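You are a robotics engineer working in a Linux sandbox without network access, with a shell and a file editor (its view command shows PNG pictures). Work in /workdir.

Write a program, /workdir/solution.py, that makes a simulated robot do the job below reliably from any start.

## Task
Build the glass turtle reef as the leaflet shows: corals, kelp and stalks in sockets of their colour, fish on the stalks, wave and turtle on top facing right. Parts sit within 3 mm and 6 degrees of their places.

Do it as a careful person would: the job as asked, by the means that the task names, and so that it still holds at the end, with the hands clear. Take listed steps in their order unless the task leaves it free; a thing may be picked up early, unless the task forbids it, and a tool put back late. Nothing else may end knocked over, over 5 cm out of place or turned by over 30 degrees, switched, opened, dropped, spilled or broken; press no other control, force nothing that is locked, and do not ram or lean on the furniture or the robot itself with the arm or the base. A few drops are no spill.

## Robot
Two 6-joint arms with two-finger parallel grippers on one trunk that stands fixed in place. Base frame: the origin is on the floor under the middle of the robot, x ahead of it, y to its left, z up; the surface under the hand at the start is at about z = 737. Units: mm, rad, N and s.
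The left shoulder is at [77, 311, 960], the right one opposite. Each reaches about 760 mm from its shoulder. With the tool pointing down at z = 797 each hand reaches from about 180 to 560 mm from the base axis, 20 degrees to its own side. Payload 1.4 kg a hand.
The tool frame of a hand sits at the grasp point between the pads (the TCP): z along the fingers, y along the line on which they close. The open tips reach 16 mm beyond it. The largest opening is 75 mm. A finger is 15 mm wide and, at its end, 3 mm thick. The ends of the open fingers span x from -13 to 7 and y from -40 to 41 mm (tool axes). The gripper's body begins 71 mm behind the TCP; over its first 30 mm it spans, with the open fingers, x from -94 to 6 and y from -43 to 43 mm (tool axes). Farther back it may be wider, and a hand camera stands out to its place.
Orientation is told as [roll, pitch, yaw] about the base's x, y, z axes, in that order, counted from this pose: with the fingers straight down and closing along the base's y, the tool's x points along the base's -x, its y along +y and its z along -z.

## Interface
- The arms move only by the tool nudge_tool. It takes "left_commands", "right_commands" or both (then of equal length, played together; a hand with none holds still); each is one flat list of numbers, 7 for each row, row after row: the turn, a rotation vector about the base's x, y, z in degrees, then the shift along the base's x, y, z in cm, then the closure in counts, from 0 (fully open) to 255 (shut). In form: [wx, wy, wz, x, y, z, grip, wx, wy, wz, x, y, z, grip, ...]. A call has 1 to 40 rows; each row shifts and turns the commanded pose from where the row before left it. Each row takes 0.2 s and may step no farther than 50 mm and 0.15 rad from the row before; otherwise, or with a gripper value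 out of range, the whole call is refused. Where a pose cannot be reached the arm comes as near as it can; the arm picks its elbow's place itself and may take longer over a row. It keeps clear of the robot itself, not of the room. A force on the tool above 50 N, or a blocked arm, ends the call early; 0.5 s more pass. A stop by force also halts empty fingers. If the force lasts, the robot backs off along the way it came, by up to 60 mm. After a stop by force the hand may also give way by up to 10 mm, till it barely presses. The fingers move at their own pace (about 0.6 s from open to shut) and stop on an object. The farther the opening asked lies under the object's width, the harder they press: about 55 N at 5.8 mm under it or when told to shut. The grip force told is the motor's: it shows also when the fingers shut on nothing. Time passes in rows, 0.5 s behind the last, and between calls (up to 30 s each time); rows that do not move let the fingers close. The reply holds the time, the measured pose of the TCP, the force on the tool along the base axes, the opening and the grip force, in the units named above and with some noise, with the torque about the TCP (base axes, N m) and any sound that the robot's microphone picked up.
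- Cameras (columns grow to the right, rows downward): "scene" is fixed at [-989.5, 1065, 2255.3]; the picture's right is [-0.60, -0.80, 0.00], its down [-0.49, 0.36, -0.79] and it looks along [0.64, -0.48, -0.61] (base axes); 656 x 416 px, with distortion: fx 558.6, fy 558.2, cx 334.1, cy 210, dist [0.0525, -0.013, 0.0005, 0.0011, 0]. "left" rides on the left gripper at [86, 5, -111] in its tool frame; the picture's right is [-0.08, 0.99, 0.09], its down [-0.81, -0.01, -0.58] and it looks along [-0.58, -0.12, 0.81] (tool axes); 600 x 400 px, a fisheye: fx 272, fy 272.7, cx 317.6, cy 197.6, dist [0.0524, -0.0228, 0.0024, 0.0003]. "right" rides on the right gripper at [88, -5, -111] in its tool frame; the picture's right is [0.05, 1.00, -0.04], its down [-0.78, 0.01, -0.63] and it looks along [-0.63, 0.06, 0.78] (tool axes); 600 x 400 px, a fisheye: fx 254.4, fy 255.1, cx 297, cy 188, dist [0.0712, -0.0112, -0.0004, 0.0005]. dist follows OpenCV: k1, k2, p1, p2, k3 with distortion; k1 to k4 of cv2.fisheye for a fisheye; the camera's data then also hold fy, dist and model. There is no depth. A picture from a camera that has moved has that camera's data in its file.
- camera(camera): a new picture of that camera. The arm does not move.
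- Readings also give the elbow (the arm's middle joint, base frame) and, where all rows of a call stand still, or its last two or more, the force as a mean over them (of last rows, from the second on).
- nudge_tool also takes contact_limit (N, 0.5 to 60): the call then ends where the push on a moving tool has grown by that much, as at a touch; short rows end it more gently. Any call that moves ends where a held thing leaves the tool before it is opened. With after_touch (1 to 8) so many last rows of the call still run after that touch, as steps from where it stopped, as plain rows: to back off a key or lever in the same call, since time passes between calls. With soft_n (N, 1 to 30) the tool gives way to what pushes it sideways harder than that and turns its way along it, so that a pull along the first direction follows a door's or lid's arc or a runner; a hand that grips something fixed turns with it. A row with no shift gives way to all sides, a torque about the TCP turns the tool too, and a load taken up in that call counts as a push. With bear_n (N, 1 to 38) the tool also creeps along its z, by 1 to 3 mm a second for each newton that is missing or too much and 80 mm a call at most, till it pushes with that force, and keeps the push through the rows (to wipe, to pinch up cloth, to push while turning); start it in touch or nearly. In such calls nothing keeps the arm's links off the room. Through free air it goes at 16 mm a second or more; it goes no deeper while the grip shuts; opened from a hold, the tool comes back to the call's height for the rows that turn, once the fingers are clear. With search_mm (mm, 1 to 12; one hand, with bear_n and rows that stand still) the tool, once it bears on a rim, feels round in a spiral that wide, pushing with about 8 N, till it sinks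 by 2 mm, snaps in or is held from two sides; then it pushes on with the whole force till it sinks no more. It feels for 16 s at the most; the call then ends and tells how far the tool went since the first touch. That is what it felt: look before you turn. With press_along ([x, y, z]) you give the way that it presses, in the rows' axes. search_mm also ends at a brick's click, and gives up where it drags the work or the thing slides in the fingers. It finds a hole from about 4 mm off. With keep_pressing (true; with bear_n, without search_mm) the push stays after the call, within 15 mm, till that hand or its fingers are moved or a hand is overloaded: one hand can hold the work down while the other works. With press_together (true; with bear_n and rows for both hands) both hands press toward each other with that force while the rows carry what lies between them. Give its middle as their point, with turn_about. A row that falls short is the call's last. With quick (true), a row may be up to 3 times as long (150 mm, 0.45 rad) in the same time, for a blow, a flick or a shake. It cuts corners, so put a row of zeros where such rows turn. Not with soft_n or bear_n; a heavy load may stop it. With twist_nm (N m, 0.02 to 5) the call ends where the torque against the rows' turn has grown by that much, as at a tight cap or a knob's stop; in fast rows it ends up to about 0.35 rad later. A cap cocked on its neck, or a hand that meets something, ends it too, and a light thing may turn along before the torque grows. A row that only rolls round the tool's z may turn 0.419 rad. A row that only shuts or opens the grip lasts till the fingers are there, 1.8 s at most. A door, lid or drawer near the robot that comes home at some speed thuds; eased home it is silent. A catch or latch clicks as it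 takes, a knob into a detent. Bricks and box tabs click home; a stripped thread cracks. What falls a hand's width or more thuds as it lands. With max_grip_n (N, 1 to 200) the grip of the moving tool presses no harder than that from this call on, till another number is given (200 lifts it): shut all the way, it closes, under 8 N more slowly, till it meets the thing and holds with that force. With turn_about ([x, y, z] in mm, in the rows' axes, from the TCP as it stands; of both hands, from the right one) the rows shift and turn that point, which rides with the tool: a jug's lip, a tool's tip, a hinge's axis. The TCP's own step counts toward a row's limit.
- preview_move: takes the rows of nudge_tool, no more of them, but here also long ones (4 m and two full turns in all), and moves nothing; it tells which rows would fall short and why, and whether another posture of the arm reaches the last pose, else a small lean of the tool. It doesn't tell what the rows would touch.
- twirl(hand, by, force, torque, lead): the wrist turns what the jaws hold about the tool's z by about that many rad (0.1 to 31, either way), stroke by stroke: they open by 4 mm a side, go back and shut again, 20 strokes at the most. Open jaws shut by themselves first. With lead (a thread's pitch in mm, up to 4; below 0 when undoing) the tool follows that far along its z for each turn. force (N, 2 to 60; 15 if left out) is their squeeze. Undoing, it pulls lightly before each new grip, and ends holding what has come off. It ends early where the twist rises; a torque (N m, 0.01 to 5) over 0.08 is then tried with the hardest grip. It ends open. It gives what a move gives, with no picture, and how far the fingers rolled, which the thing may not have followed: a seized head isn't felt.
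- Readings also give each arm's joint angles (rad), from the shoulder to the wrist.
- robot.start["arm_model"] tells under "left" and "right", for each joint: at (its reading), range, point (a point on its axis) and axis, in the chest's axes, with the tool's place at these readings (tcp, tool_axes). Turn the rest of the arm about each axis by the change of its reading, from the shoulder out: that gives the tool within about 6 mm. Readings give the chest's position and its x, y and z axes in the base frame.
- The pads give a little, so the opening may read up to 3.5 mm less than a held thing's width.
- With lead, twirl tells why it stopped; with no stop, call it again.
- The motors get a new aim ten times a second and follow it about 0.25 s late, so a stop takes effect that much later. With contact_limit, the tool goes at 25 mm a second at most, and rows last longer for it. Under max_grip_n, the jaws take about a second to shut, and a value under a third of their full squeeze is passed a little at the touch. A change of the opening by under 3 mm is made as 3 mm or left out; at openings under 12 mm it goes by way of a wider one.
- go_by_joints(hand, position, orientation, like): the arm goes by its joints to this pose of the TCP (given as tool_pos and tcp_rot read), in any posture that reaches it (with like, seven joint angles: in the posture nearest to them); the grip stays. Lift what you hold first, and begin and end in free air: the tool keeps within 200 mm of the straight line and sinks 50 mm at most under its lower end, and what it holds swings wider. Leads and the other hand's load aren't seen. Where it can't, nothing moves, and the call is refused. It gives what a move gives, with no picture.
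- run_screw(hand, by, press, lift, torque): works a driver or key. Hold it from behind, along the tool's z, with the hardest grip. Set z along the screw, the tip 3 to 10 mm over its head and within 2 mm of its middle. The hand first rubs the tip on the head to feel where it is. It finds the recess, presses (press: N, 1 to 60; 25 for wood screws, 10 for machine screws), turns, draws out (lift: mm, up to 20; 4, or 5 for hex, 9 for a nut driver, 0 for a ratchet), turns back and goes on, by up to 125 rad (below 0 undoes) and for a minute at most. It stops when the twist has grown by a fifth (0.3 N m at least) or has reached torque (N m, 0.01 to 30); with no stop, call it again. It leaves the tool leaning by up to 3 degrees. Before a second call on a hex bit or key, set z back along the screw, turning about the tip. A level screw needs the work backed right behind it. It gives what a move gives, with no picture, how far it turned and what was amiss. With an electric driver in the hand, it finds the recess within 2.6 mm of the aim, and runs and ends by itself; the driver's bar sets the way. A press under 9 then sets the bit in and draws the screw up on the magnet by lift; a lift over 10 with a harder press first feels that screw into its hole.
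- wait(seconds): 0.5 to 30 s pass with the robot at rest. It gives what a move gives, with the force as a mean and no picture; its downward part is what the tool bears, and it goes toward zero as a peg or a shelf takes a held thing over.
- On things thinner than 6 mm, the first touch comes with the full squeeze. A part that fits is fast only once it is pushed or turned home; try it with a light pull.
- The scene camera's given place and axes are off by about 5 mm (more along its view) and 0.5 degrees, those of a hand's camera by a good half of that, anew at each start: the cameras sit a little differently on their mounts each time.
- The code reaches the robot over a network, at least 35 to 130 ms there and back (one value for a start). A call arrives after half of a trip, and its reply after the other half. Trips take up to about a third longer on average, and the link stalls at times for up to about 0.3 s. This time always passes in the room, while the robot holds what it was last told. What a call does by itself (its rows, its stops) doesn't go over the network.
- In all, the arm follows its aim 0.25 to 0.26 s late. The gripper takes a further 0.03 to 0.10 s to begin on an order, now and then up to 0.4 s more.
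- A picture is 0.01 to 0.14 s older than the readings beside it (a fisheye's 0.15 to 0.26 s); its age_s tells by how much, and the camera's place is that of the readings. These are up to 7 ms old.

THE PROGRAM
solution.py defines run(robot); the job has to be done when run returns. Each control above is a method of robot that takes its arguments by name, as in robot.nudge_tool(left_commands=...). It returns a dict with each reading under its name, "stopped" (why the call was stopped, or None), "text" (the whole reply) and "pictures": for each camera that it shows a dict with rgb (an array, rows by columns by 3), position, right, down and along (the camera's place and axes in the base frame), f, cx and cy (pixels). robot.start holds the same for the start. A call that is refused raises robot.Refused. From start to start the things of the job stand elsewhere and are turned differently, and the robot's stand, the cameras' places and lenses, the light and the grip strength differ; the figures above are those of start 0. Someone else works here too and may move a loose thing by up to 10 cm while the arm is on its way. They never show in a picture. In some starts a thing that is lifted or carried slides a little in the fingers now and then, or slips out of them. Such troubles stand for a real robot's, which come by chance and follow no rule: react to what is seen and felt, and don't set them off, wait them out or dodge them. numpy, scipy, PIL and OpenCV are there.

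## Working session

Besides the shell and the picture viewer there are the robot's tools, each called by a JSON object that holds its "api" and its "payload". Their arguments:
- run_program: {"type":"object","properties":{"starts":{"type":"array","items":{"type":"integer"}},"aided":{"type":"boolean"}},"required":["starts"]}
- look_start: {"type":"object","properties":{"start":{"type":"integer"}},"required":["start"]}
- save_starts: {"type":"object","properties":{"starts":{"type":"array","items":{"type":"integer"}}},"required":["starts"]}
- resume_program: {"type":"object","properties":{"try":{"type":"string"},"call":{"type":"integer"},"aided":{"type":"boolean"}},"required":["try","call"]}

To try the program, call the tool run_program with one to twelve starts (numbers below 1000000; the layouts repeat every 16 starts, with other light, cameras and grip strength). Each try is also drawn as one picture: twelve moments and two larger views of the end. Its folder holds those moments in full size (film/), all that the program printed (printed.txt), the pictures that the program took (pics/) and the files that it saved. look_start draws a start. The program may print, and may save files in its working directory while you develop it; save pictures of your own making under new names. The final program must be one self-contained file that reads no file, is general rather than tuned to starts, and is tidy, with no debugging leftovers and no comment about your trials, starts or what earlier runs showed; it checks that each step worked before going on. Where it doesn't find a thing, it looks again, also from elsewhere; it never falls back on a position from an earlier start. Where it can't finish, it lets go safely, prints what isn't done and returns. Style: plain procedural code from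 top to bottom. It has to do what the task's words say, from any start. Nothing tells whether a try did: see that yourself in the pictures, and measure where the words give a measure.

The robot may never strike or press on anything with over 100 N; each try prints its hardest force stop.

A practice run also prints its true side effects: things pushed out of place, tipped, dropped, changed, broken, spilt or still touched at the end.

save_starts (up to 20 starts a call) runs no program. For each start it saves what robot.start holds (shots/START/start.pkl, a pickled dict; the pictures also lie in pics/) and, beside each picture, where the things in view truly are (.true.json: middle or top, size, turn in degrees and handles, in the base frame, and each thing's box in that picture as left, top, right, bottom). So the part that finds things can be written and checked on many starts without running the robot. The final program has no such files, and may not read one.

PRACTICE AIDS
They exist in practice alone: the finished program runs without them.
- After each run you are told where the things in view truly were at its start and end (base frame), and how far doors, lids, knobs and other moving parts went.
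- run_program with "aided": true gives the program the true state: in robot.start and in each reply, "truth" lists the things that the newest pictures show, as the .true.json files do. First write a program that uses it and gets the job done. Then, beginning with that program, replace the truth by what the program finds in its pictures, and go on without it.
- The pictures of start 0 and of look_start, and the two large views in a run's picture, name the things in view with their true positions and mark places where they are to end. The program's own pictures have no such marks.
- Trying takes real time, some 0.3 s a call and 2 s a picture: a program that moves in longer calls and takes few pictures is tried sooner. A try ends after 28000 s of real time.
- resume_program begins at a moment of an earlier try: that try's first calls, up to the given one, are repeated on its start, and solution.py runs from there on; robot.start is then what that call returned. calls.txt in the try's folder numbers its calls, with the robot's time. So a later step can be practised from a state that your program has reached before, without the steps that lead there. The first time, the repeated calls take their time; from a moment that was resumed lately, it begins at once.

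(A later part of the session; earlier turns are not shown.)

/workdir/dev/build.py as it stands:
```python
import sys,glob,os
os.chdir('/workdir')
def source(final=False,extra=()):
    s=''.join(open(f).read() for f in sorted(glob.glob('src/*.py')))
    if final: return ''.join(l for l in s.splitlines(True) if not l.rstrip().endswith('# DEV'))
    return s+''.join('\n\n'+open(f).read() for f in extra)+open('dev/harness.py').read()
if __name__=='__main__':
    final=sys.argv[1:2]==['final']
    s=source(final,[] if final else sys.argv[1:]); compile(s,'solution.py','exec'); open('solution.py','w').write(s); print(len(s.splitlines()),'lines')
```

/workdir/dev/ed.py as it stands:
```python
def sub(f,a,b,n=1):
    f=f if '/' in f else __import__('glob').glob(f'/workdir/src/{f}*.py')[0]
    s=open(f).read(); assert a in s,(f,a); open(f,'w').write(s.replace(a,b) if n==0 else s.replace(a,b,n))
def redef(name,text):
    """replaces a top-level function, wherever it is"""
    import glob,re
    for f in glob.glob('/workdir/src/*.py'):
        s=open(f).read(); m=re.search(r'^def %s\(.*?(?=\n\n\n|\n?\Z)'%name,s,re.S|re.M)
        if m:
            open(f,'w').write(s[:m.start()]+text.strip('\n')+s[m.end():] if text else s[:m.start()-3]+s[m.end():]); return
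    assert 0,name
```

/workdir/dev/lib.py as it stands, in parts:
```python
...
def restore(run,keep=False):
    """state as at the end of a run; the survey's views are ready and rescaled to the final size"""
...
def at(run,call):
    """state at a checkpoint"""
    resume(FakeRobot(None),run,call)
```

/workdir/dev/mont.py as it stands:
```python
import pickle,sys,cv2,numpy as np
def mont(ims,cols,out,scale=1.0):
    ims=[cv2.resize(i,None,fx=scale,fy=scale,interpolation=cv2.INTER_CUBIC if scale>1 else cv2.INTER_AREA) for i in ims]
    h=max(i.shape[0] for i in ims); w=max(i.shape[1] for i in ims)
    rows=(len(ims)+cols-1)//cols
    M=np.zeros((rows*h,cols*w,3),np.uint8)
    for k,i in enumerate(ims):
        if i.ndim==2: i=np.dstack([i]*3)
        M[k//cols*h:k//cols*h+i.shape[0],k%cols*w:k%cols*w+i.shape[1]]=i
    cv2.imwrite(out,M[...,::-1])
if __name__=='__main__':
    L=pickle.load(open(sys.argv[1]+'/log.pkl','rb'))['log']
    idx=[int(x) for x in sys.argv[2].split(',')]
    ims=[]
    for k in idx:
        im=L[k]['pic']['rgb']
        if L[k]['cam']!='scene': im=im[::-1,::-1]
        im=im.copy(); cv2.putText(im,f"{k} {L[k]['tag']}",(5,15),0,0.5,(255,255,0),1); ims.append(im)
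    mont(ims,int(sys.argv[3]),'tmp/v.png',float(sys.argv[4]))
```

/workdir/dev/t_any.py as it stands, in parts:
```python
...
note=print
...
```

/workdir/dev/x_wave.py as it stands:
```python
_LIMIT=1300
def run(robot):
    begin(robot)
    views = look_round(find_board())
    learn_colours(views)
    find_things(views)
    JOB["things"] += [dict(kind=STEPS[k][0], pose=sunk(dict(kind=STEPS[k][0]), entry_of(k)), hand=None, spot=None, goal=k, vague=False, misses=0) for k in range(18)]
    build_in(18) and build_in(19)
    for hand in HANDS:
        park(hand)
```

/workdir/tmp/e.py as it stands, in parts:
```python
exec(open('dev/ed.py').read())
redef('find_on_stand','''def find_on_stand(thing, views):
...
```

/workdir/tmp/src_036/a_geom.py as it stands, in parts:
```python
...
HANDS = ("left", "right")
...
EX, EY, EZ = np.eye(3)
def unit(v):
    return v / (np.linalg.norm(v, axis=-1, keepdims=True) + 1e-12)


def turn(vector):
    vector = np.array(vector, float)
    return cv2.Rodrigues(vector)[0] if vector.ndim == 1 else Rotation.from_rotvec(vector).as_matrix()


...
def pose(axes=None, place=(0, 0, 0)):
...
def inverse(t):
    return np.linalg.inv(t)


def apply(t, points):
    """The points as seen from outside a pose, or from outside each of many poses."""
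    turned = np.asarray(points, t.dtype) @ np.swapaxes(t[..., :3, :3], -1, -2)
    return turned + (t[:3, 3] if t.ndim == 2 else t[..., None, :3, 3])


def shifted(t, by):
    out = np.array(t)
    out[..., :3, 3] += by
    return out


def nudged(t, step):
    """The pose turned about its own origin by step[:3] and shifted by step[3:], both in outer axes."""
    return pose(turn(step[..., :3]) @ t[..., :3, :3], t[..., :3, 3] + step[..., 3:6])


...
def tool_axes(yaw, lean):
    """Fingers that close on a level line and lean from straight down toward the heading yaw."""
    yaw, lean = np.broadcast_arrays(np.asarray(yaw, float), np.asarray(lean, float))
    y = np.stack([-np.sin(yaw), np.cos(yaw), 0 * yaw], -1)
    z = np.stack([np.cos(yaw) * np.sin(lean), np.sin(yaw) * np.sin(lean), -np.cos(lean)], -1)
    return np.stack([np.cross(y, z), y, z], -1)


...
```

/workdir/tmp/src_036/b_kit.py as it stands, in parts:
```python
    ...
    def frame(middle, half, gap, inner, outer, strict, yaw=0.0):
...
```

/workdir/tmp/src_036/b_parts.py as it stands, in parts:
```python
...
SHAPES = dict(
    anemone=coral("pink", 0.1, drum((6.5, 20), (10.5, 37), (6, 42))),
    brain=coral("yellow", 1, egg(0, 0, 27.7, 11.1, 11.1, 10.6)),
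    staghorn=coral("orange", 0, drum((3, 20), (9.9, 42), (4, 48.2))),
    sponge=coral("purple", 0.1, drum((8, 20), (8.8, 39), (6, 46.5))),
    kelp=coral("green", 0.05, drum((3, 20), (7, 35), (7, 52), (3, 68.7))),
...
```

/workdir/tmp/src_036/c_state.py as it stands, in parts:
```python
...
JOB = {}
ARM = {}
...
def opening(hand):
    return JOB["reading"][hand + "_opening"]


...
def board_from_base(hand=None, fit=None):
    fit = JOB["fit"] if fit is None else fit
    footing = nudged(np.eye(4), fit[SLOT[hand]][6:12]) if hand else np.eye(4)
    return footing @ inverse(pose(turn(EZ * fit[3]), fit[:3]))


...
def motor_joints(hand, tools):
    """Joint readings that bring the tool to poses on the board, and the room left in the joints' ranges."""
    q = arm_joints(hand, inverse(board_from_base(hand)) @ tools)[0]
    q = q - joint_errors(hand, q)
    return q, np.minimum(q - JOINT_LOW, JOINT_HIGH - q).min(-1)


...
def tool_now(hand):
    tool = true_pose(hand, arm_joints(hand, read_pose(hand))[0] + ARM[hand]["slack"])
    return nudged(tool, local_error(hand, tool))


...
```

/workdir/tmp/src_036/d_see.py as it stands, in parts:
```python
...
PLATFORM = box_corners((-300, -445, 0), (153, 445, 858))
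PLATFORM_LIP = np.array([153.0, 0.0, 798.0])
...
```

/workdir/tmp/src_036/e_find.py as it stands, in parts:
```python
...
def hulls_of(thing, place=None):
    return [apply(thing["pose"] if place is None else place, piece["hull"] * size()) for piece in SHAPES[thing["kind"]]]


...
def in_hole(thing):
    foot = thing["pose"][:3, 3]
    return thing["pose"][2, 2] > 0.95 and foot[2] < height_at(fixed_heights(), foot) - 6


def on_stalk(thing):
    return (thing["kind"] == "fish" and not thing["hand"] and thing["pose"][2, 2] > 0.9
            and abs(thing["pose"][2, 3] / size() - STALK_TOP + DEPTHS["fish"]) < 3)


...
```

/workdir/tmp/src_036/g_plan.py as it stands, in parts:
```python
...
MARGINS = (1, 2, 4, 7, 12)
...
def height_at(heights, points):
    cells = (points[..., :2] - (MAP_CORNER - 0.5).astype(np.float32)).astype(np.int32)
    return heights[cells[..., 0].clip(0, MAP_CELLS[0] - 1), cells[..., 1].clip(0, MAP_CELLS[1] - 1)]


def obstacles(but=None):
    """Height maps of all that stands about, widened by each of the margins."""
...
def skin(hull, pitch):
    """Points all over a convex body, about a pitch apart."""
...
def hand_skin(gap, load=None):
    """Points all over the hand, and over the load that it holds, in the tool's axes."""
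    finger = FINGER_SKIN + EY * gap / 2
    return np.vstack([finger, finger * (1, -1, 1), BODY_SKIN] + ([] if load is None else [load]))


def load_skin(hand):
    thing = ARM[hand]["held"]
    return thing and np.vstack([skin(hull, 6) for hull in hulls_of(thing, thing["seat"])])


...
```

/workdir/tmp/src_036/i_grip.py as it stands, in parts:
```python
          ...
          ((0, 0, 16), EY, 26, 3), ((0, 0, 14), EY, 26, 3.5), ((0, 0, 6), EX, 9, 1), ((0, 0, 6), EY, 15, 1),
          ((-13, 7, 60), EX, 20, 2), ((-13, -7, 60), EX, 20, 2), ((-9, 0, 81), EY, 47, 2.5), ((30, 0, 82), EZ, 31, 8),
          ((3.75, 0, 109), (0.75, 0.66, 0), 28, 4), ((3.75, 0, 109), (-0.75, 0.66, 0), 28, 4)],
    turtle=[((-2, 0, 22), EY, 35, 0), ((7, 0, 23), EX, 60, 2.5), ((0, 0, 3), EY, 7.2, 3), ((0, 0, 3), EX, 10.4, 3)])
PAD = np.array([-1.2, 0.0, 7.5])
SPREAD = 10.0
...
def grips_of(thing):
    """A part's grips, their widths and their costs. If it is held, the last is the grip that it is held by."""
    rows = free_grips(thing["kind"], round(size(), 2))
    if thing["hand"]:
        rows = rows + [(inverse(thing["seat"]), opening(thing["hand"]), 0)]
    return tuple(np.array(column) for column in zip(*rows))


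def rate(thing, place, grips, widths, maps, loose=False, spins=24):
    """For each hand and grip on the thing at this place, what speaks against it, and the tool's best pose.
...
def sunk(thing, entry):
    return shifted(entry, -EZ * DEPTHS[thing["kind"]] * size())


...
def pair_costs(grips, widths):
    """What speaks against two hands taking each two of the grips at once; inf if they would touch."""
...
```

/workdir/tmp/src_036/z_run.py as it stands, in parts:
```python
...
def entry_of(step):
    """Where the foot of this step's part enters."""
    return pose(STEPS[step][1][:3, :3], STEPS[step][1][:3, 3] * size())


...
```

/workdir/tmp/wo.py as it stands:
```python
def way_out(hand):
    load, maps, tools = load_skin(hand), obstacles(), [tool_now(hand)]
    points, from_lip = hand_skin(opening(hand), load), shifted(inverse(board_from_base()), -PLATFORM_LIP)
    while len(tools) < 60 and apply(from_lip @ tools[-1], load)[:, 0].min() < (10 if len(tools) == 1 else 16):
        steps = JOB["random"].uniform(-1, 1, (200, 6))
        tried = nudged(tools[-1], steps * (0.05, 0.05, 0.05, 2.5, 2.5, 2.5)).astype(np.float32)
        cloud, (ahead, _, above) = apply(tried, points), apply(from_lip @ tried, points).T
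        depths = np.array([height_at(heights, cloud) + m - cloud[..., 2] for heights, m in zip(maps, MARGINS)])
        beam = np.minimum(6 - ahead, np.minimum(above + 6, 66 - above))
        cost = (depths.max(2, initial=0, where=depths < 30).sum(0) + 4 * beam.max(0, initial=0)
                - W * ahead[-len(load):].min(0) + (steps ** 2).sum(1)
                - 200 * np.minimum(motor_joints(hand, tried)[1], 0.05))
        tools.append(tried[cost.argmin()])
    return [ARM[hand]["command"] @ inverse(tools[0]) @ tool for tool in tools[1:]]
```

```bash
cd /workdir && cat > dev/t_pert.py <<'E'
exec(open('dev/lib.py').read())
import time
np.set_printoptions(precision=1,suppress=True,linewidth=220)
for run,call in [('037_start221',72),('037_start253',68),('037_start237',193)]:
    R=restore('runs/'+run); at(run,call)
    th=[t for t in JOB['things'] if t['kind']=='wave'][0]
    G,W,own=grips_of(th); maps=obstacles(th)
    ex=board_from_base()[:3,0]
    seen=set()
    for d in (0,2,4,6,8,11,14):
        c,_=rate(th,shifted(th['pose'],d*ex),G,W,maps,loose=True)
        for h,g in np.argwhere(np.isfinite(c)):
            if (h,g) not in seen:
                seen.add((h,g)); T=inverse(board_from_base())@th['pose']@G[g]
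                if len(seen)<9: print(run,'shift',d,HANDS[h],apply(G[g],PAD),W[g].round(),'z',T[:3,2]*10,'x',T[:3,0]*10)
E
OMP_NUM_THREADS=1 python3 dev/t_pert.py
```

```text
037_start221 shift 11 left [  3.8   0.  112.2] 19.0 z [-1.8  1.  -9.8] x [-5.6  8.1  1.8]
037_start221 shift 11 right [  3.8   0.  112.2] 19.0 z [-1.8  1.  -9.8] x [-5.6  8.1  1.8]
037_start221 shift 14 left [30.6  0.  83.6] 32.0 z [-5.6 -2.1 -8. ] x [ 6.1  5.5 -5.7]
037_start221 shift 14 left [30.6  0.  83.6] 32.0 z [-7.  -3.4 -6.3] x [ 4.4  4.8 -7.6]
037_start221 shift 14 left [30.6  0.  83.6] 32.0 z [-5.6 -2.1 -8. ] x [-6.1 -5.5  5.7]
037_start221 shift 14 left [30.6  0.  83.6] 32.0 z [-3.9 -0.6 -9.2] x [-7.3 -5.9  3.4]
037_start221 shift 14 left [30.6  0.  83.6] 32.0 z [-1.8  1.  -9.8] x [-8.1 -5.8  0.9]
037_start221 shift 14 right [30.6  0.  83.6] 32.0 z [-3.9 -0.6 -9.2] x [-7.3 -5.9  3.4]
037_start253 shift 11 left [30.6  0.  83.6] 32.0 z [-1.9  0.6 -9.8] x [-8.4 -5.3  1.3]
037_start253 shift 11 right [30.6  0.  83.6] 32.0 z [-1.9  0.6 -9.8] x [-8.4 -5.3  1.3]
037_start253 shift 14 left [  3.8   0.  112.2] 19.0 z [-1.9  0.6 -9.8] x [-5.1  8.4  1.5]
037_start253 shift 14 left [30.6  0.  83.6] 32.0 z [-5.8 -2.1 -7.8] x [ 6.3  4.9 -6. ]
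037_start253 shift 14 left [30.6  0.  83.6] 32.0 z [-5.8 -2.1 -7.8] x [-6.3 -4.9  6. ]
037_start253 shift 14 left [30.6  0.  83.6] 32.0 z [-4.  -0.8 -9.1] x [-7.6 -5.3  3.8]
037_start253 shift 14 right [  3.8   0.  112.2] 19.0 z [-1.9  0.6 -9.8] x [-5.1  8.4  1.5]
037_start253 shift 14 right [30.6  0.  83.6] 32.0 z [-4.  -0.8 -9.1] x [-7.6 -5.3  3.8]
037_start237 shift 8 left [  3.9   0.  113.3] 19.0 z [-2.   0.7 -9.8] x [-5.7  8.   1.8]
037_start237 shift 8 right [  3.9   0.  113.3] 19.0 z [-2.   0.7 -9.8] x [-5.7  8.   1.8]
037_start237 shift 14 left [30.9  0.  84.5] 32.0 z [-5.7 -2.4 -7.8] x [ 5.8  5.5 -5.9]
037_start237 shift 14 left [30.9  0.  84.5] 32.0 z [-5.7 -2.4 -7.8] x [-5.8 -5.5  5.9]
037_start237 shift 14 left [30.9  0.  84.5] 32.0 z [-4.  -0.9 -9.1] x [-7.1 -5.9  3.7]
037_start237 shift 14 left [30.9  0.  84.5] 32.0 z [-2.   0.7 -9.8] x [-7.9 -6.   1.2]
037_start237 shift 14 right [30.9  0.  84.5] 32.0 z [-2.   0.7 -9.8] x [-7.9 -6.   1.2]
```

```bash
cd /workdir && dev/takes wave runs/02[5-9]_* runs/03* | awk '{$1="";print}' | sed 's/.*TAKE//' | sort -k8 | awk '{print $0}' | cut -c1-90 | grep -v "3\.[789]" | head -50
python3 - <<'E'
exec(open('dev/ed.py').read())
sub('i_grip',"""((3.75, 0, 109), (-0.75, 0.66, 0), 28, 4)],""","""((3.75, 0, 109), (-0.75, 0.66, 0), 28, 4)]
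    + [((x, y * side, 94.5), EZ, 9, 5) for x, y in ((14, 17.5), (21, 14)) for side in (1, -1)],""")
redef('way_out','''def way_out(hand):
    """Poses that ease what a hand holds away from the edge of the robot's platform, over what lies low in its way."""
    load, maps, tools = load_skin(hand), obstacles(), [tool_now(hand)]
    points, from_lip = hand_skin(opening(hand), load), shifted(inverse(board_from_base()), -PLATFORM_LIP)
    while len(tools) < 60 and apply(from_lip @ tools[-1], load)[:, 0].min() < (10 if len(tools) == 1 else 16):
        steps = JOB["random"].uniform(-1, 1, (200, 6))
        tried = nudged(tools[-1], steps * (0.05, 0.05, 0.05, 2.5, 2.5, 2.5)).astype(np.float32)
        cloud, (ahead, _, above) = apply(tried, points), apply(from_lip @ tried, points).T
        depths = np.array([height_at(heights, cloud) + m - cloud[..., 2] for heights, m in zip(maps, MARGINS)])
        near_edge = 6 + np.min([-ahead, above, PLATFORM[-1, 2] - PLATFORM_LIP[2] - above], 0)
        cost = (depths.max(2, initial=0, where=depths < 30).sum(0) + 4 * near_edge.max(0, initial=0)
                - 1.2 * ahead[-len(load):].min(0) + (steps ** 2).sum(1)
                - 200 * np.minimum(motor_joints(hand, tried)[1], 0.05))
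        tools.append(tried[cost.argmin()])
    return [ARM[hand]["command"] @ inverse(tools[0]) @ tool for tool in tools[1:]]
''')
E
OMP_NUM_THREADS=1 python3 dev/t_out13.py
```

```text
037_start237 58 right 15.5 [31.  0. 84.] 31.62 13 [  8.   3.  -3.  22. -12.  18.]
   over rim [-9.  1.  0.  3.  7.  7. 10. 12. 14. 14. 13. 13. 14.]
   off lip  [ 2.  0.  0.  1.  4.  7. 10. 11. 14. 16. 18. 19. 20.]
037_start237 113 right 15.8 [31. -0. 84.] 31.62 16 [  2.   9. -14.  30.  -6.  20.]
   over rim [ 2.  5.  4.  4.  5.  4.  3.  3.  4.  4.  7. 10. 14. 16. 14. 15.]
   off lip  [ 3.  1. -1.  1.  0.  1.  2.  3.  4.  7.  9. 12. 13. 16. 18. 20.]
037_start285 41 right 15.5 [31. -0. 84.] 31.62 13 [10.  7. -8. 22. -3. 15.]
   over rim [ 1.  3.  3.  3.  4.  6.  8. 10. 12. 13. 13. 13. 13.]
   off lip  [ 3.  2.  2.  3.  5.  8. 10. 11. 11. 14. 18. 19. 21.]
037_start285 78 right 15.5 [31. -0. 84.] 31.62 18 [ 11.   4. -12.  19. -14.  26.]
   over rim [-3.  1.  3.  5.  4.  4.  6. 10. 10. 12. 14. 16. 15. 15. 18. 19. 20. 18.]
   off lip  [ 4.  2.  2.  4.  7.  9.  9. 10. 12. 11. 11. 13. 14. 13. 14. 15. 17. 20.]
037_start285 113 right 15.5 [31.  0. 84.] 31.62 20 [ 5.  5. 14. 30. -6. 26.]
   over rim [-2. -1.  2.  2.  5.  6.  4.  4.  7.  8. 10. 12. 14. 14. 15. 15. 16. 16. 17. 18.]
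   off lip  [ 4.  3.  2.  3.  5.  3.  5.  8.  9. 12. 12. 12. 13. 13. 13. 15. 15. 16. 19. 22.]
037_start269 58 right 15.3 [31.  0. 84.] 31.62 24 [  3.   3.   2.  26. -14.  23.]
   over rim [-5.  2. -0.  0.  2.  3.  5.  8. 11. 13. 13. 14. 15. 15. 16. 14. 15. 14. 14. 15. 15. 15. 16. 17.]
   off lip  [ 2. -0.  0.  1.  2.  3.  5.  8.  9. 10. 12. 12. 13. 14. 14. 15. 15. 15. 16. 17. 18. 18. 19. 20.]
037_start205 41 right 15.5 [31. -0. 84.] 31.62 12 [ 7.  6. -7. 23. -5. 16.]
   over rim [ 0.  2.  2.  5.  7.  6.  9. 11. 13. 13. 14. 13.]
   off lip  [ 2.  1.  1.  2.  4.  7.  9. 11. 13. 15. 18. 20.]
037_start301 42 right 15.5 [31.  0. 84.] 31.62 13 [  7.   9. -10.  22.  -1.  15.]
   over rim [ 2.  3.  3.  2.  5.  6. 11. 12. 13. 14. 15. 15. 15.]
   off lip  [ 3.  1.  2.  2.  5.  8. 10. 11. 14. 17. 18. 19. 20.]
037_start317 45 right 15.5 [31.  0. 84.] 31.62 13 [  7.   4.  -3.  21. -12.  17.]
   over rim [-9.  2.  1.  2.  4.  6.  9. 10. 12. 13. 13. 14. 14.]
   off lip  [ 3.  2.  1.  1.  3.  6.  9. 11. 14. 15. 17. 18. 19.]
037_start221 72 no move
037_start253 68 no move
037_start237 193 no moveTraceback (most recent call last):
  File "/workdir/dev/takes", line 6, in <module>
    L=open(d+'/notes.txt').read().splitlines()
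      ~~~~^^^^^^^^^^^^^^^^
FileNotFoundError: [Errno 2] No such file or directory: 'runs/036_start211/notes.txt'
```

```bash
cd /workdir && grep -h "TAKE wave" runs/0[23]*/notes.txt | grep -vE "\[ *3\.[789]" | cut -c1-100 | sed 's/^\[[0-9]*\]//' | sort -k10 | head -60; cat > dev/t_h.py <<'E'
exec(open('dev/lib.py').read())
hulls=[ConvexHull(p['hull']) for p in SHAPES['wave']]
for mid in ((8,17,94),(14,17.5,94.5),(14,19,94.5),(18,17,94.5),(21,14,95),(23,14,95),(23,17,95)):
    pts=hand_skin(9+SPREAD-4); frame=turn(EX*np.pi/2); out=[]
    for flip in (0,np.pi):
        for lean in np.arange(-180,180,15):
            axes=frame@tool_axes(flip,np.radians(lean)); hold=pose(axes,np.array(mid)-axes@PAD)
            c=apply(hold,pts); g=[(c@h.equations[:,:3].T+h.equations[:,3]).max(1).min() for h in hulls]
            if min(g)>-2: out.append('%s%s %.1f(%d)'%(axes[:,2].round(1)[:2],'+' if axes[0,0]>0 else '-',min(g),np.argmin(g)))
    print(mid,*out)
E
OMP_NUM_THREADS=1 python3 dev/t_h.py
```

```text
 TAKE wave left gap 0.0 of 23.6 lean 49
 TAKE wave left gap 15.1 of 14.5 lean 55
 TAKE wave left gap 20.5 of 20.8 lean 20
 TAKE wave left gap 20.6 of 18.6 lean 86
 TAKE wave left gap 20.6 of 21.0 lean 72
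 TAKE wave left gap 21.1 of 20.8 lean 50
 TAKE wave left gap 23.6 of 20.6 lean 78
 TAKE wave left gap 24.6 of 20.8 lean 15
 TAKE wave left gap 26.4 of 23.6 lean 3
 TAKE wave left gap 47.9 of 46.5 lean 15
 TAKE wave left gap 9.0 of 8.2 lean 35
 TAKE wave left gap 9.2 of 8.3 lean 70
 TAKE wave right gap 0.0 of 21.2 lean 69
 TAKE wave right gap 0.0 of 21.2 lean 86
 TAKE wave right gap 18.6 of 18.3 lean 62
 TAKE wave right gap 18.6 of 18.3 lean 73
 TAKE wave right gap 19.0 of 18.9 lean 51
 TAKE wave right gap 19.8 of 18.6 lean 24
 TAKE wave right gap 20.4 of 21.0 lean 73
 TAKE wave right gap 20.7 of 19.4 lean 24
 TAKE wave right gap 20.9 of 21.4 lean 46
 TAKE wave right gap 21.6 of 21.0 lean 88
 TAKE wave right gap 22.0 of 21.2 lean 74
 TAKE wave right gap 26.0 of 23.4 lean 45
 TAKE wave right gap 26.6 of 23.8 lean 25
 TAKE wave right gap 27.0 of 23.8 lean 39
 TAKE wave right gap 9.8 of 8.2 lean 69
 TAKE wave right gap 20.5 of 21.0 lean 15 [  2.89   2.95 109.57]
 TAKE wave left gap 20.4 of 20.6 lean 46 [  3.64   0.   106.7 ]
 TAKE wave right gap 27.2 of 27.4 lean 0 [  3.67   0.   106.82]
 TAKE wave left gap 18.4 of 18.3 lean 51 [  3.67   0.   107.8 ]
 TAKE wave left gap 18.5 of 18.3 lean 49 [  3.67   0.   107.8 ]
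 TAKE wave left gap 18.6 of 18.3 lean 48 [  3.67   0.   107.8 ]
 TAKE wave left gap 20.4 of 20.8 lean 44 [  3.67   0.   107.8 ]
 TAKE wave left gap 20.5 of 20.8 lean 44 [  3.67   0.   107.8 ]
 TAKE wave left gap 20.6 of 20.8 lean 44 [  3.67   0.   107.8 ]
 TAKE wave right gap 20.4 of 20.8 lean 89 [  3.67   0.   107.8 ]
 TAKE wave right gap 20.3 of 20.8 lean 15 [  3.67  -0.   107.8 ]
 TAKE wave left gap 27.3 of 27.7 lean 47 [  3.68   0.   106.82]
 TAKE wave left gap 20.0 of 20.8 lean 13 [  3.68   0.   107.8 ]
 TAKE wave left gap 20.2 of 20.8 lean 16 [  3.68   0.   107.8 ]
 TAKE wave left gap 20.2 of 20.8 lean 45 [  3.68   0.   107.8 ]
 TAKE wave left gap 20.4 of 20.8 lean 24 [  3.68  -0.   107.8 ]
 TAKE wave right gap 19.2 of 19.1 lean 21 [  6.16  -0.53 112.03]
 TAKE wave right gap 22.7 of 20.4 lean 82 [ 0.    0.   12.74]
 TAKE wave left gap 23.2 of 21.2 lean 13 [ 0.    0.   13.26]
 TAKE wave left gap 23.2 of 23.5 lean 14 [ 0.    0.   13.39]
 TAKE wave left gap 23.7 of 23.5 lean 13 [ 0.    0.   13.39]
 TAKE wave right gap 22.7 of 22.3 lean 81 [ 0.    0.   15.68]
 TAKE wave right gap 24.8 of 22.3 lean 93 [ 0.    0.   15.68]
 TAKE wave left gap 15.0 of 15.0 lean 12 [ 0. -0.  6.]
 TAKE wave right gap 22.0 of 20.6 lean 79 [ 2.33  0.28 12.5 ]
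 TAKE wave left gap 14.8 of 14.8 lean 10 [-0.    0.    5.94]
 TAKE wave right gap 14.8 of 14.8 lean 50 [-0.    0.    5.94]
 TAKE wave left gap 24.0 of 22.0 lean 13 [-0.    0.   13.78]
 TAKE wave left gap 25.9 of 25.7 lean 5 [-0.    0.   13.86]
 TAKE wave right gap 20.0 of 19.4 lean 24 [-12.61   6.79  58.2 ]
 TAKE wave left gap 19.7 of 19.6 lean 23 [-12.74   6.86  58.8 ]
 TAKE wave right gap 19.7 of 19.6 lean 24 [-12.74   6.86  58.8 ]
 TAKE wave right gap 19.8 of 19.6 lean 24 [-12.74   6.86  58.8 ]
(8, 17, 94) [-1.  0.]- -1.7(10)
(14, 17.5, 94.5) [-0.3 -1. ]+ -1.5(7) [-0.5 -0.9]+ -0.8(7) [-0.7 -0.7]+ -0.4(7) [ 0. -1.]- 0.1(7) [ 0.3 -1. ]- -0.6(13) [ 0.5 -0.9]- -1.9(13) [-0.3 -1. ]- -0.5(7)
(14, 19, 94.5) [-0.3 -1. ]+ -0.8(7) [-0.5 -0.9]+ -0.4(7) [-0.7 -0.7]+ -0.4(7) [-0.9 -0.5]+ -0.9(13) [-1.  -0.3]+ -1.7(10) [ 0. -1.]- 0.1(7) [ 0.3 -1. ]- 0.1(7) [ 0.5 -0.9]- -0.6(7) [-0.5 -0.9]- -1.5(10) [-0.3 -1. ]- -0.5(7)
(18, 17, 94.5) [-0. -1.]+ -1.4(7) [-0.3 -1. ]+ 0.3(7) [-0.5 -0.9]+ 1.2(13) [-0.7 -0.7]+ 0.9(9) [-0.9 -0.5]+ -1.2(9) [ 0. -1.]- 0.1(9) [ 0.3 -1. ]- -1.1(13) [ 0.5 -0.9]- -0.5(13) [ 0.7 -0.7]- -1.2(7) [-0.3 -1. ]- -0.9(9)
(21, 14, 95) [-0. -1.]+ -1.5(7) [-0.3 -1. ]+ -0.6(9) [-0.5 -0.9]+ -1.4(9) [-0.7 -0.7]+ -1.5(10) [ 0.3 -1. ]- -1.6(9) [ 0.5 -0.9]- -1.2(9) [ 0.7 -0.7]- -1.8(7)
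(23, 14, 95) [-0. -1.]+ -1.7(9) [-0.3 -1. ]+ -1.7(9)
(23, 17, 95) [-0. -1.]+ -1.6(9) [-0.3 -1. ]+ -1.2(9) [-0.5 -0.9]+ -1.4(9) [-0.9 -0.5]+ -1.7(9) [ 0.3 -1. ]- -1.9(9) [ 0.5 -0.9]- -1.7(9) [ 0.7 -0.7]- -0.5(9)
```

```bash
cd /workdir && python3 - <<'E'
exec(open('dev/ed.py').read())
sub('i_grip',"""((3.75, 0, 109), (-0.75, 0.66, 0), 28, 4)]
    + [((x, y * side, 94.5), EZ, 9, 5) for x, y in ((14, 17.5), (21, 14)) for side in (1, -1)],""","""((3.75, 0, 109), (-0.75, 0.66, 0), 28, 4),
          ((16, 17, 95), EZ, 11, 5), ((16, -17, 95), EZ, 11, 5)],""")
E
OMP_NUM_THREADS=1 python3 dev/t_out13.py
```

```text
037_start237 58 right 15.5 [31.  0. 84.] 31.62 13 [  8.   3.  -3.  22. -12.  18.]
   over rim [-9.  1.  0.  3.  7.  7. 10. 12. 14. 14. 13. 13. 14.]
   off lip  [ 2.  0.  0.  1.  4.  7. 10. 11. 14. 16. 18. 19. 20.]
037_start237 113 right 15.8 [31. -0. 84.] 31.62 16 [  2.   9. -14.  30.  -6.  20.]
   over rim [ 2.  5.  4.  4.  5.  4.  3.  3.  4.  4.  7. 10. 14. 16. 14. 15.]
   off lip  [ 3.  1. -1.  1.  0.  1.  2.  3.  4.  7.  9. 12. 13. 16. 18. 20.]
037_start285 41 right 15.5 [31. -0. 84.] 31.62 13 [10.  7. -8. 22. -3. 15.]
   over rim [ 1.  3.  3.  3.  4.  6.  8. 10. 12. 13. 13. 13. 13.]
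   off lip  [ 3.  2.  2.  3.  5.  8. 10. 11. 11. 14. 18. 19. 21.]
037_start285 78 right 15.5 [31. -0. 84.] 31.62 18 [ 11.   4. -12.  19. -14.  26.]
   over rim [-3.  1.  3.  5.  4.  4.  6. 10. 10. 12. 14. 16. 15. 15. 18. 19. 20. 18.]
   off lip  [ 4.  2.  2.  4.  7.  9.  9. 10. 12. 11. 11. 13. 14. 13. 14. 15. 17. 20.]
037_start285 113 right 15.5 [31.  0. 84.] 31.62 20 [ 5.  5. 14. 30. -6. 26.]
   over rim [-2. -1.  2.  2.  5.  6.  4.  4.  7.  8. 10. 12. 14. 14. 15. 15. 16. 16. 17. 18.]
   off lip  [ 4.  3.  2.  3.  5.  3.  5.  8.  9. 12. 12. 12. 13. 13. 13. 15. 15. 16. 19. 22.]
037_start269 58 right 15.3 [31.  0. 84.] 31.62 24 [  3.   3.   2.  26. -14.  23.]
   over rim [-5.  2. -0.  0.  2.  3.  5.  8. 11. 13. 13. 14. 15. 15. 16. 14. 15. 14. 14. 15. 15. 15. 16. 17.]
   off lip  [ 2. -0.  0.  1.  2.  3.  5.  8.  9. 10. 12. 12. 13. 14. 14. 15. 15. 15. 16. 17. 18. 18. 19. 20.]
037_start205 41 right 15.5 [31. -0. 84.] 31.62 12 [ 7.  6. -7. 23. -5. 16.]
   over rim [ 0.  2.  2.  5.  7.  6.  9. 11. 13. 13. 14. 13.]
   off lip  [ 2.  1.  1.  2.  4.  7.  9. 11. 13. 15. 18. 20.]
037_start301 42 right 15.5 [31.  0. 84.] 31.62 13 [  7.   9. -10.  22.  -1.  15.]
   over rim [ 2.  3.  3.  2.  5.  6. 11. 12. 13. 14. 15. 15. 15.]
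   off lip  [ 3.  1.  2.  2.  5.  8. 10. 11. 14. 17. 18. 19. 20.]
037_start317 45 right 15.5 [31.  0. 84.] 31.62 13 [  7.   4.  -3.  21. -12.  17.]
   over rim [-9.  2.  1.  2.  4.  6.  9. 10. 12. 13. 13. 14. 14.]
   off lip  [ 3.  2.  1.  1.  3.  6.  9. 11. 14. 15. 17. 18. 19.]
037_start221 72 no move
037_start253 68 no move
037_start237 193 no move
```

```bash
cd /workdir && cat dev/t_any.py; cat > tmp/om.py <<'E'
def odd_move(thing):
    if in_hole(thing) or on_stalk(thing):
        return None
    random, count, rows = JOB["random"], 20000, []
    points = np.vstack([skin(hull, 3) for hull in hulls_of(thing)])
    axes = tool_axes(random.uniform(-np.pi, np.pi, count), random.normal(0, 0.5, count))
    axes = axes @ turn(EX * random.normal(0, 0.15, (count, 1)))
    for tool in pose(axes, random.choice(points, count) - axes @ (PAD + 2 * EZ)):
        local = apply(inverse(tool), points) - PAD
        swept = local[(local[:, 0] < 9) & (local[:, 2] < np.minimum(local[:, 0] + 14, 9))]
        ends = swept[[swept[:, 1].argmin(), swept[:, 1].argmax()]]
        span = ends[1] - ends[0]
        taper = span[1] - np.ptp(local[abs(local[:, ::2]).max(1) < 5, 1])
        if 6 < span[1] < 60 and unit(span)[1] > 0.9 and taper < 4:
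            rows.append((inverse(thing["pose"]) @ tool @ pose(None, EY * ends[:, 1].mean()), round(span[1]), 2 * taper + 40 * (1 - unit(span)[1])))
    if not rows:
        return None
    grips, widths, own = (np.array(column) for column in zip(*rows))
    costs = rate(thing, thing["pose"], grips, widths, obstacles(thing), spins=1)[0] + own
    h, k = np.unravel_index(costs.argmin(), costs.shape)
    print("ODD", thing["kind"], len(grips), np.isfinite(costs).sum(), "%.1f" % costs[h, k], widths[k])  # DEV
    for j in np.argsort(costs.min(0))[:5]:
        if np.isfinite(costs[:,j].min()): print('    ','%.1f %.1f'%(costs[:,j].min(),own[j]),widths[j],apply(grips[j],PAD),'y',grips[j][:3,1]*10,'z',grips[j][:3,2]*10)
    return dict(hand=HANDS[h], grip=grips[k], width=widths[k]) if np.isfinite(costs[h, k]) else None
E
time P="exec(open('tmp/om.py').read())" OMP_NUM_THREADS=1 python3 dev/t_out13.py 9 10 11
```

```text
exec(open('dev/lib.py').read())
import time
note=print
for run in sys.argv[1:]:
    call=max(int(os.path.basename(f)[:-4]) for f in glob.glob(f'runs/{run}/ck/*.pkl'))
    at(run,call); step=steps_left()[0]
    th=[t for t in JOB['things'] if t['kind']==STEPS[step][0] and t['goal'] is None][0]
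    t=time.time(); m=odd_move(th); print(run,m and (m['hand'],(th['pose']@m['grip'])[:3,2],apply(m['grip'],PAD)),'%.1f s'%(time.time()-t))
t=time.time(); m=odd_move(JOB['things'][18]); print('%.1f s'%(time.time()-t))
ODD wave 3133 19 8.7 40
     8.7 7.5 40 [15. -4. 98.] y [-2. -7. -7.] z [-10.   1.   2.]
     9.5 6.5 43 [  5.  -7. 101.] y [ 0. -7. -7.] z [-10.   0.  -1.]
     10.4 7.3 42 [14. -5. 99.] y [-2. -8. -6.] z [-10.   2.  -0.]
     10.7 7.7 42 [14. -6. 99.] y [-2. -8. -6.] z [-10.   1.   3.]
     10.9 7.9 29 [ 40. -13.  84.] y [ -1.  -2. -10.] z [-9.  5. -0.]
037_start221 72 left inf [15. -4. 98.] 40 18 [-12. -12. -27.  24.  -8.  31.]
   over rim [99. 26. 11.  6.  4.  5.  5.  6.  3.  2.  2.  0.  1.  2.  4.  8.  9. 11.]
   off lip  [ 0.  3.  3.  4.  6.  6.  6.  5.  5.  5.  6.  7.  6.  5.  9. 13. 16. 19.]
ODD wave 3120 29 8.8 30
     8.8 5.8 30 [ 39. -13.  84.] y [ -0.  -0. -10.] z [-10.   0.   0.]
     9.0 7.8 27 [ 41. -12.  83.] y [ -1.  -3. -10.] z [-9.  5. -0.]
     9.6 6.6 29 [ 39. -12.  84.] y [ -1.  -2. -10.] z [-10.   3.   0.]
     9.7 6.7 27 [ 42. -12.  82.] y [ -1.  -1. -10.] z [-10.   2.   1.]
     9.9 6.9 38 [38.  1. 84.] y [-1. -5. -9.] z [-10.  -1.   1.]
037_start253 68 left inf [ 39. -13.  84.] 30 17 [ -6. -18. -24.  22.  -7.  27.]
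   over rim [99. 10.  6.  3.  3.  5.  7.  4.  3.  3. -0.  1.  2.  3.  5.  7.  8.]
   off lip  [ 1.  4.  4.  4.  5.  5.  4.  5.  5.  5.  7.  6.  6.  8. 15. 19. 23.]
ODD wave 3073 23 4.7 37
     4.7 1.7 37 [ 20.  -5. 104.] y [ 1. -9. -5.] z [-10.  -1.   0.]
     5.1 2.1 38 [ 17.  -7. 107.] y [ 0. -9. -5.] z [-10.  -1.   1.]
     7.3 6.9 30 [ 13. -19. 104.] y [-2. -4. -9.] z [-10.   2.   1.]
     7.6 4.5 42 [ 11.  -7. 102.] y [-1. -9. -5.] z [-10.   1.   0.]
     9.0 7.8 41 [ 12.  -9. 106.] y [-0. -9. -5.] z [-10.  -0.   1.]
037_start237 193 left inf [ 20.  -5. 104.] 37 26 [-16.   2. -27.  31. -25.  34.]
   over rim [ 9.  8.  7.  1.  0.  1.  3.  4.  3.  4.  6. -0.  1. -0. -1.  1.  5.  7. 10. 13. 14. 14. 13. 13. 13. 12.]
   off lip  [ 0.  2.  1.  4.  5.  6.  5.  5.  5.  4.  3.  5.  5.  6.  5.  6.  9. 11. 13. 16. 16. 17. 18. 18. 19. 20.]
real	0m44.738s
user	0m43.892s
sys	0m0.701s
```

```bash
cd /workdir && cat > dev/t_h2.py <<'E'
exec(open('dev/lib.py').read())
np.set_printoptions(precision=1,suppress=True,linewidth=220)
for run,call in [('037_start237',58),('037_start285',41),('037_start269',58)]:
    R=restore('runs/'+run); at(run,call)
    th=[t for t in JOB['things'] if t['kind']=='wave'][0]
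    G,W,own=grips_of(th); maps=obstacles(th)
    ex=board_from_base()[:3,0]
    seen=set(); pairs=pair_costs(G,W); last=rate(th,sunk(th,entry_of(18)),G,W,maps)[0].min(0)
    print((abs(W-11.2)<.3).sum())
    for d in (0,3,6):
        c,_=rate(th,shifted(th['pose'],d*ex),G,W,maps,loose=True)
        for h,g in np.argwhere(np.isfinite(c)):
            if (h,g) not in seen:
                seen.add((h,g)); T=inverse(board_from_base())@th['pose']@G[g]
                if len(seen)<14: print(run,'shift',d,HANDS[h],apply(G[g],PAD),W[g].round(),'z',T[:3,2]*10,'x',T[:3,0]*10,'%.1f %.1f %.1f'%(c[h,g],own[g],(pairs[g]+last).min()))
E
OMP_NUM_THREADS=1 python3 dev/t_h2.py
```

```text
6
037_start237 shift 0 left [30.6  0.  83.6] 32.0 z [ 0.3 -2.  -9.8] x [-10.    0.5  -0.4] 0.1 8.6 0.8
037_start237 shift 0 left [30.6  0.  83.6] 32.0 z [-4.7 -1.5 -8.7] x [-8.8  1.5  4.5] 1.3 9.0 0.5
037_start237 shift 0 left [30.6  0.  83.6] 32.0 z [-2.3 -1.8 -9.6] x [-9.7  1.   2.1] 0.1 8.9 0.8
037_start237 shift 0 left [16.3 17.3 96.9] 11.0 z [ 0.3 -2.  -9.8] x [-10.    0.5  -0.4] 0.1 5.5 inf
037_start237 shift 0 right [30.6  0.  83.6] 32.0 z [ 0.3 -2.  -9.8] x [-10.    0.5  -0.4] 0.1 8.6 0.8
037_start237 shift 0 right [30.6  0.  83.6] 32.0 z [-2.3 -1.8 -9.6] x [-9.7  1.   2.1] 0.5 8.9 0.8
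037_start237 shift 0 right [16.3 17.3 96.9] 11.0 z [ 0.3 -2.  -9.8] x [-10.    0.5  -0.4] 0.1 5.5 inf
6
037_start285 shift 0 left [30.6  0.  83.6] 32.0 z [ 1.1 -2.1 -9.7] x [-9.9 -0.8 -0.9] 0.1 8.6 0.8
037_start285 shift 0 left [30.6  0.  83.6] 32.0 z [-4.  -2.2 -8.9] x [-9.1  0.4  4.1] 0.5 9.0 0.5
037_start285 shift 0 left [30.6  0.  83.6] 32.0 z [-1.5 -2.2 -9.6] x [-9.9 -0.2  1.6] 0.1 8.9 0.8
037_start285 shift 0 left [16.3 17.3 96.9] 11.0 z [ 1.1 -2.1 -9.7] x [-9.9 -0.8 -0.9] 0.5 5.5 inf
037_start285 shift 0 right [30.6  0.  83.6] 32.0 z [ 1.1 -2.1 -9.7] x [-9.9 -0.8 -0.9] 0.1 8.6 0.8
037_start285 shift 0 right [30.6  0.  83.6] 32.0 z [-1.5 -2.2 -9.6] x [-9.9 -0.2  1.6] 0.9 8.9 0.8
037_start285 shift 0 right [16.3 17.3 96.9] 11.0 z [ 1.1 -2.1 -9.7] x [-9.9 -0.8 -0.9] 0.5 5.5 inf
037_start285 shift 3 left [  3.8   0.  111.2] 29.0 z [-5.7  0.5 -8.2] x [ 1. 10. -0.] 3.8 4.8 inf
037_start285 shift 3 left [  3.8   0.  111.2] 29.0 z [-5.7 -2.1 -7.9] x [-0.5  9.8 -2.1] 3.7 4.3 inf
037_start285 shift 3 right [  3.8   0.  111.2] 29.0 z [-4.4  5.4 -7.1] x [-3.7 -8.4 -4.1] 6.7 5.1 inf
6
037_start269 shift 0 left [30.6  0.  83.6] 32.0 z [ 0.4 -1.2 -9.9] x [-9.8  1.8 -0.6] 0.0 8.6 0.8
037_start269 shift 0 left [30.6  0.  83.6] 32.0 z [-4.6 -0.2 -8.9] x [-8.7  2.2  4.4] 0.4 9.0 0.5
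037_start269 shift 0 left [30.6  0.  83.6] 32.0 z [-2.1 -0.7 -9.7] x [-9.6  2.1  2. ] 0.0 8.9 0.8
037_start269 shift 0 left [16.3 17.3 96.9] 11.0 z [ 0.4 -1.2 -9.9] x [-9.8  1.8 -0.6] 3.0 5.5 inf
037_start269 shift 0 right [30.6  0.  83.6] 32.0 z [ 0.4 -1.2 -9.9] x [-9.8  1.8 -0.6] 0.0 8.6 0.8
037_start269 shift 0 right [30.6  0.  83.6] 32.0 z [-4.6 -0.2 -8.9] x [-8.7  2.2  4.4] 0.4 9.0 0.5
037_start269 shift 0 right [30.6  0.  83.6] 32.0 z [-2.1 -0.7 -9.7] x [-9.6  2.1  2. ] 0.0 8.9 0.8
037_start269 shift 0 right [16.3 17.3 96.9] 11.0 z [ 0.4 -1.2 -9.9] x [-9.8  1.8 -0.6] 3.0 5.5 inf
```

```bash
cd /workdir && python3 - <<'E'
exec(open('dev/ed.py').read())
sub('i_grip',"""((3.75, 0, 109), (-0.75, 0.66, 0), 28, 4),
          ((16, 17, 95), EZ, 11, 5), ((16, -17, 95), EZ, 11, 5)],""","""((3.75, 0, 109), (-0.75, 0.66, 0), 28, 4)],""")
sub('i_grip',"((30, 0, 82), EZ, 31, 8)","((28, 0, 82), EZ, 31, 8)")
redef('odd_move','''def odd_move(thing):
    """For a fallen thing whose handles are blocked, a move that pinches it on any two opposite sides; or None."""
    if in_hole(thing) or on_stalk(thing):
        return None
    random, count, rows = JOB["random"], 20000, []
    points = np.vstack([skin(hull, 3) for hull in hulls_of(thing)])
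    axes = tool_axes(random.uniform(-np.pi, np.pi, count), random.normal(0, 0.5, count))
    axes = axes @ turn(EX * random.normal(0, 0.15, (count, 1)))
    for tool in pose(axes, random.choice(points, count) - axes @ (PAD + 2 * EZ)):
        local = apply(inverse(tool), points) - PAD
        swept = local[(local[:, 0] < 9) & (local[:, 2] < np.minimum(local[:, 0] + 14, 9))]
        ends = swept[[swept[:, 1].argmin(), swept[:, 1].argmax()]]
        span = ends[1] - ends[0]
        taper, skew = span[1] - np.ptp(local[abs(local[:, ::2]).max(1) < 5, 1]), 1 - unit(span)[1]
        if 6 < span[1] < 60 and skew < 0.1 and taper < 4:
            hold = inverse(thing["pose"]) @ tool @ pose(None, EY * ends[:, 1].mean())
            rows.append((hold, round(span[1]), 2 * taper + 40 * skew))
    if not rows:
        return None
    grips, widths, own = (np.array(column) for column in zip(*rows[:4000]))
    costs = rate(thing, thing["pose"], grips, widths, obstacles(thing), spins=1)[0] + own
    h, k = np.unravel_index(costs.argmin(), costs.shape)
    note("ODD", thing["kind"], len(grips), np.isfinite(costs).sum(), "%.1f" % costs[h, k], widths[k])  # DEV
    return dict(hand=HANDS[h], grip=grips[k], width=widths[k]) if np.isfinite(costs[h, k]) else None
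''')
E
dev/fn unit; OMP_NUM_THREADS=1 python3 dev/t_out13.py 0 2 5 9 | grep -v '^  '; dev/st runs/035_* | grep FAIL | cut -d' ' -f1 | xargs env OMP_NUM_THREADS=1 python3 dev/t_any.py
```

```text
def unit(v):
    return v / (np.linalg.norm(v, axis=-1, keepdims=True) + 1e-12)

037_start237 58 right 15.9 [29.  0. 84.] 31.62 13 [  8.   3.  -3.  22. -12.  18.]
037_start285 41 right 15.9 [29. -0. 84.] 31.62 12 [ 9.  4. -9. 19. -5. 17.]
037_start269 58 right 15.5 [29.  0. 84.] 31.62 21 [ -0.   2.   3.  26. -10.  22.]
037_start221 72 left inf [15. -4. 98.] 40 18 [-12. -12. -27.  24.  -8.  31.]
ODD sponge 4000 0 inf 23
035_start200 None 1.8 s
ODD kelp 4000 1418 1.3 16
035_start201 ('left', array([ 0.24, -0.14, -0.96]), array([-0.17,  0.68,  8.31])) 2.2 s
ODD brain 4000 256 0.4 30
035_start202 ('left', array([-0.06, -0.18, -0.98]), array([-3.14, -3.68, 28.13])) 2.1 s
ODD fish 4000 72 2.2 26
035_start203 ('left', array([ 0.39, -0.08, -0.92]), array([-3.15, -4.88, 12.99])) 1.8 s
ODD sponge 4000 26 1.9 48
035_start204 ('right', array([ 0.12,  0.25, -0.96]), array([-3.77, -5.19, 23.13])) 1.8 s
ODD stalk 664 0 inf 8
035_start205 None 1.3 s
ODD fish 4000 10 3.1 35
035_start207 ('left', array([ 0.05, -0.24, -0.97]), array([-2.27, -5.09, 19.82])) 1.8 s
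ODD fish 4000 0 inf 33
035_start210 None 1.8 s
ODD wave 2700 1795 0.0 46
9.4 s
```

```bash
cd /workdir && python3 dev/build.py dev/x_wave.py
```

```text
2286 lines
```

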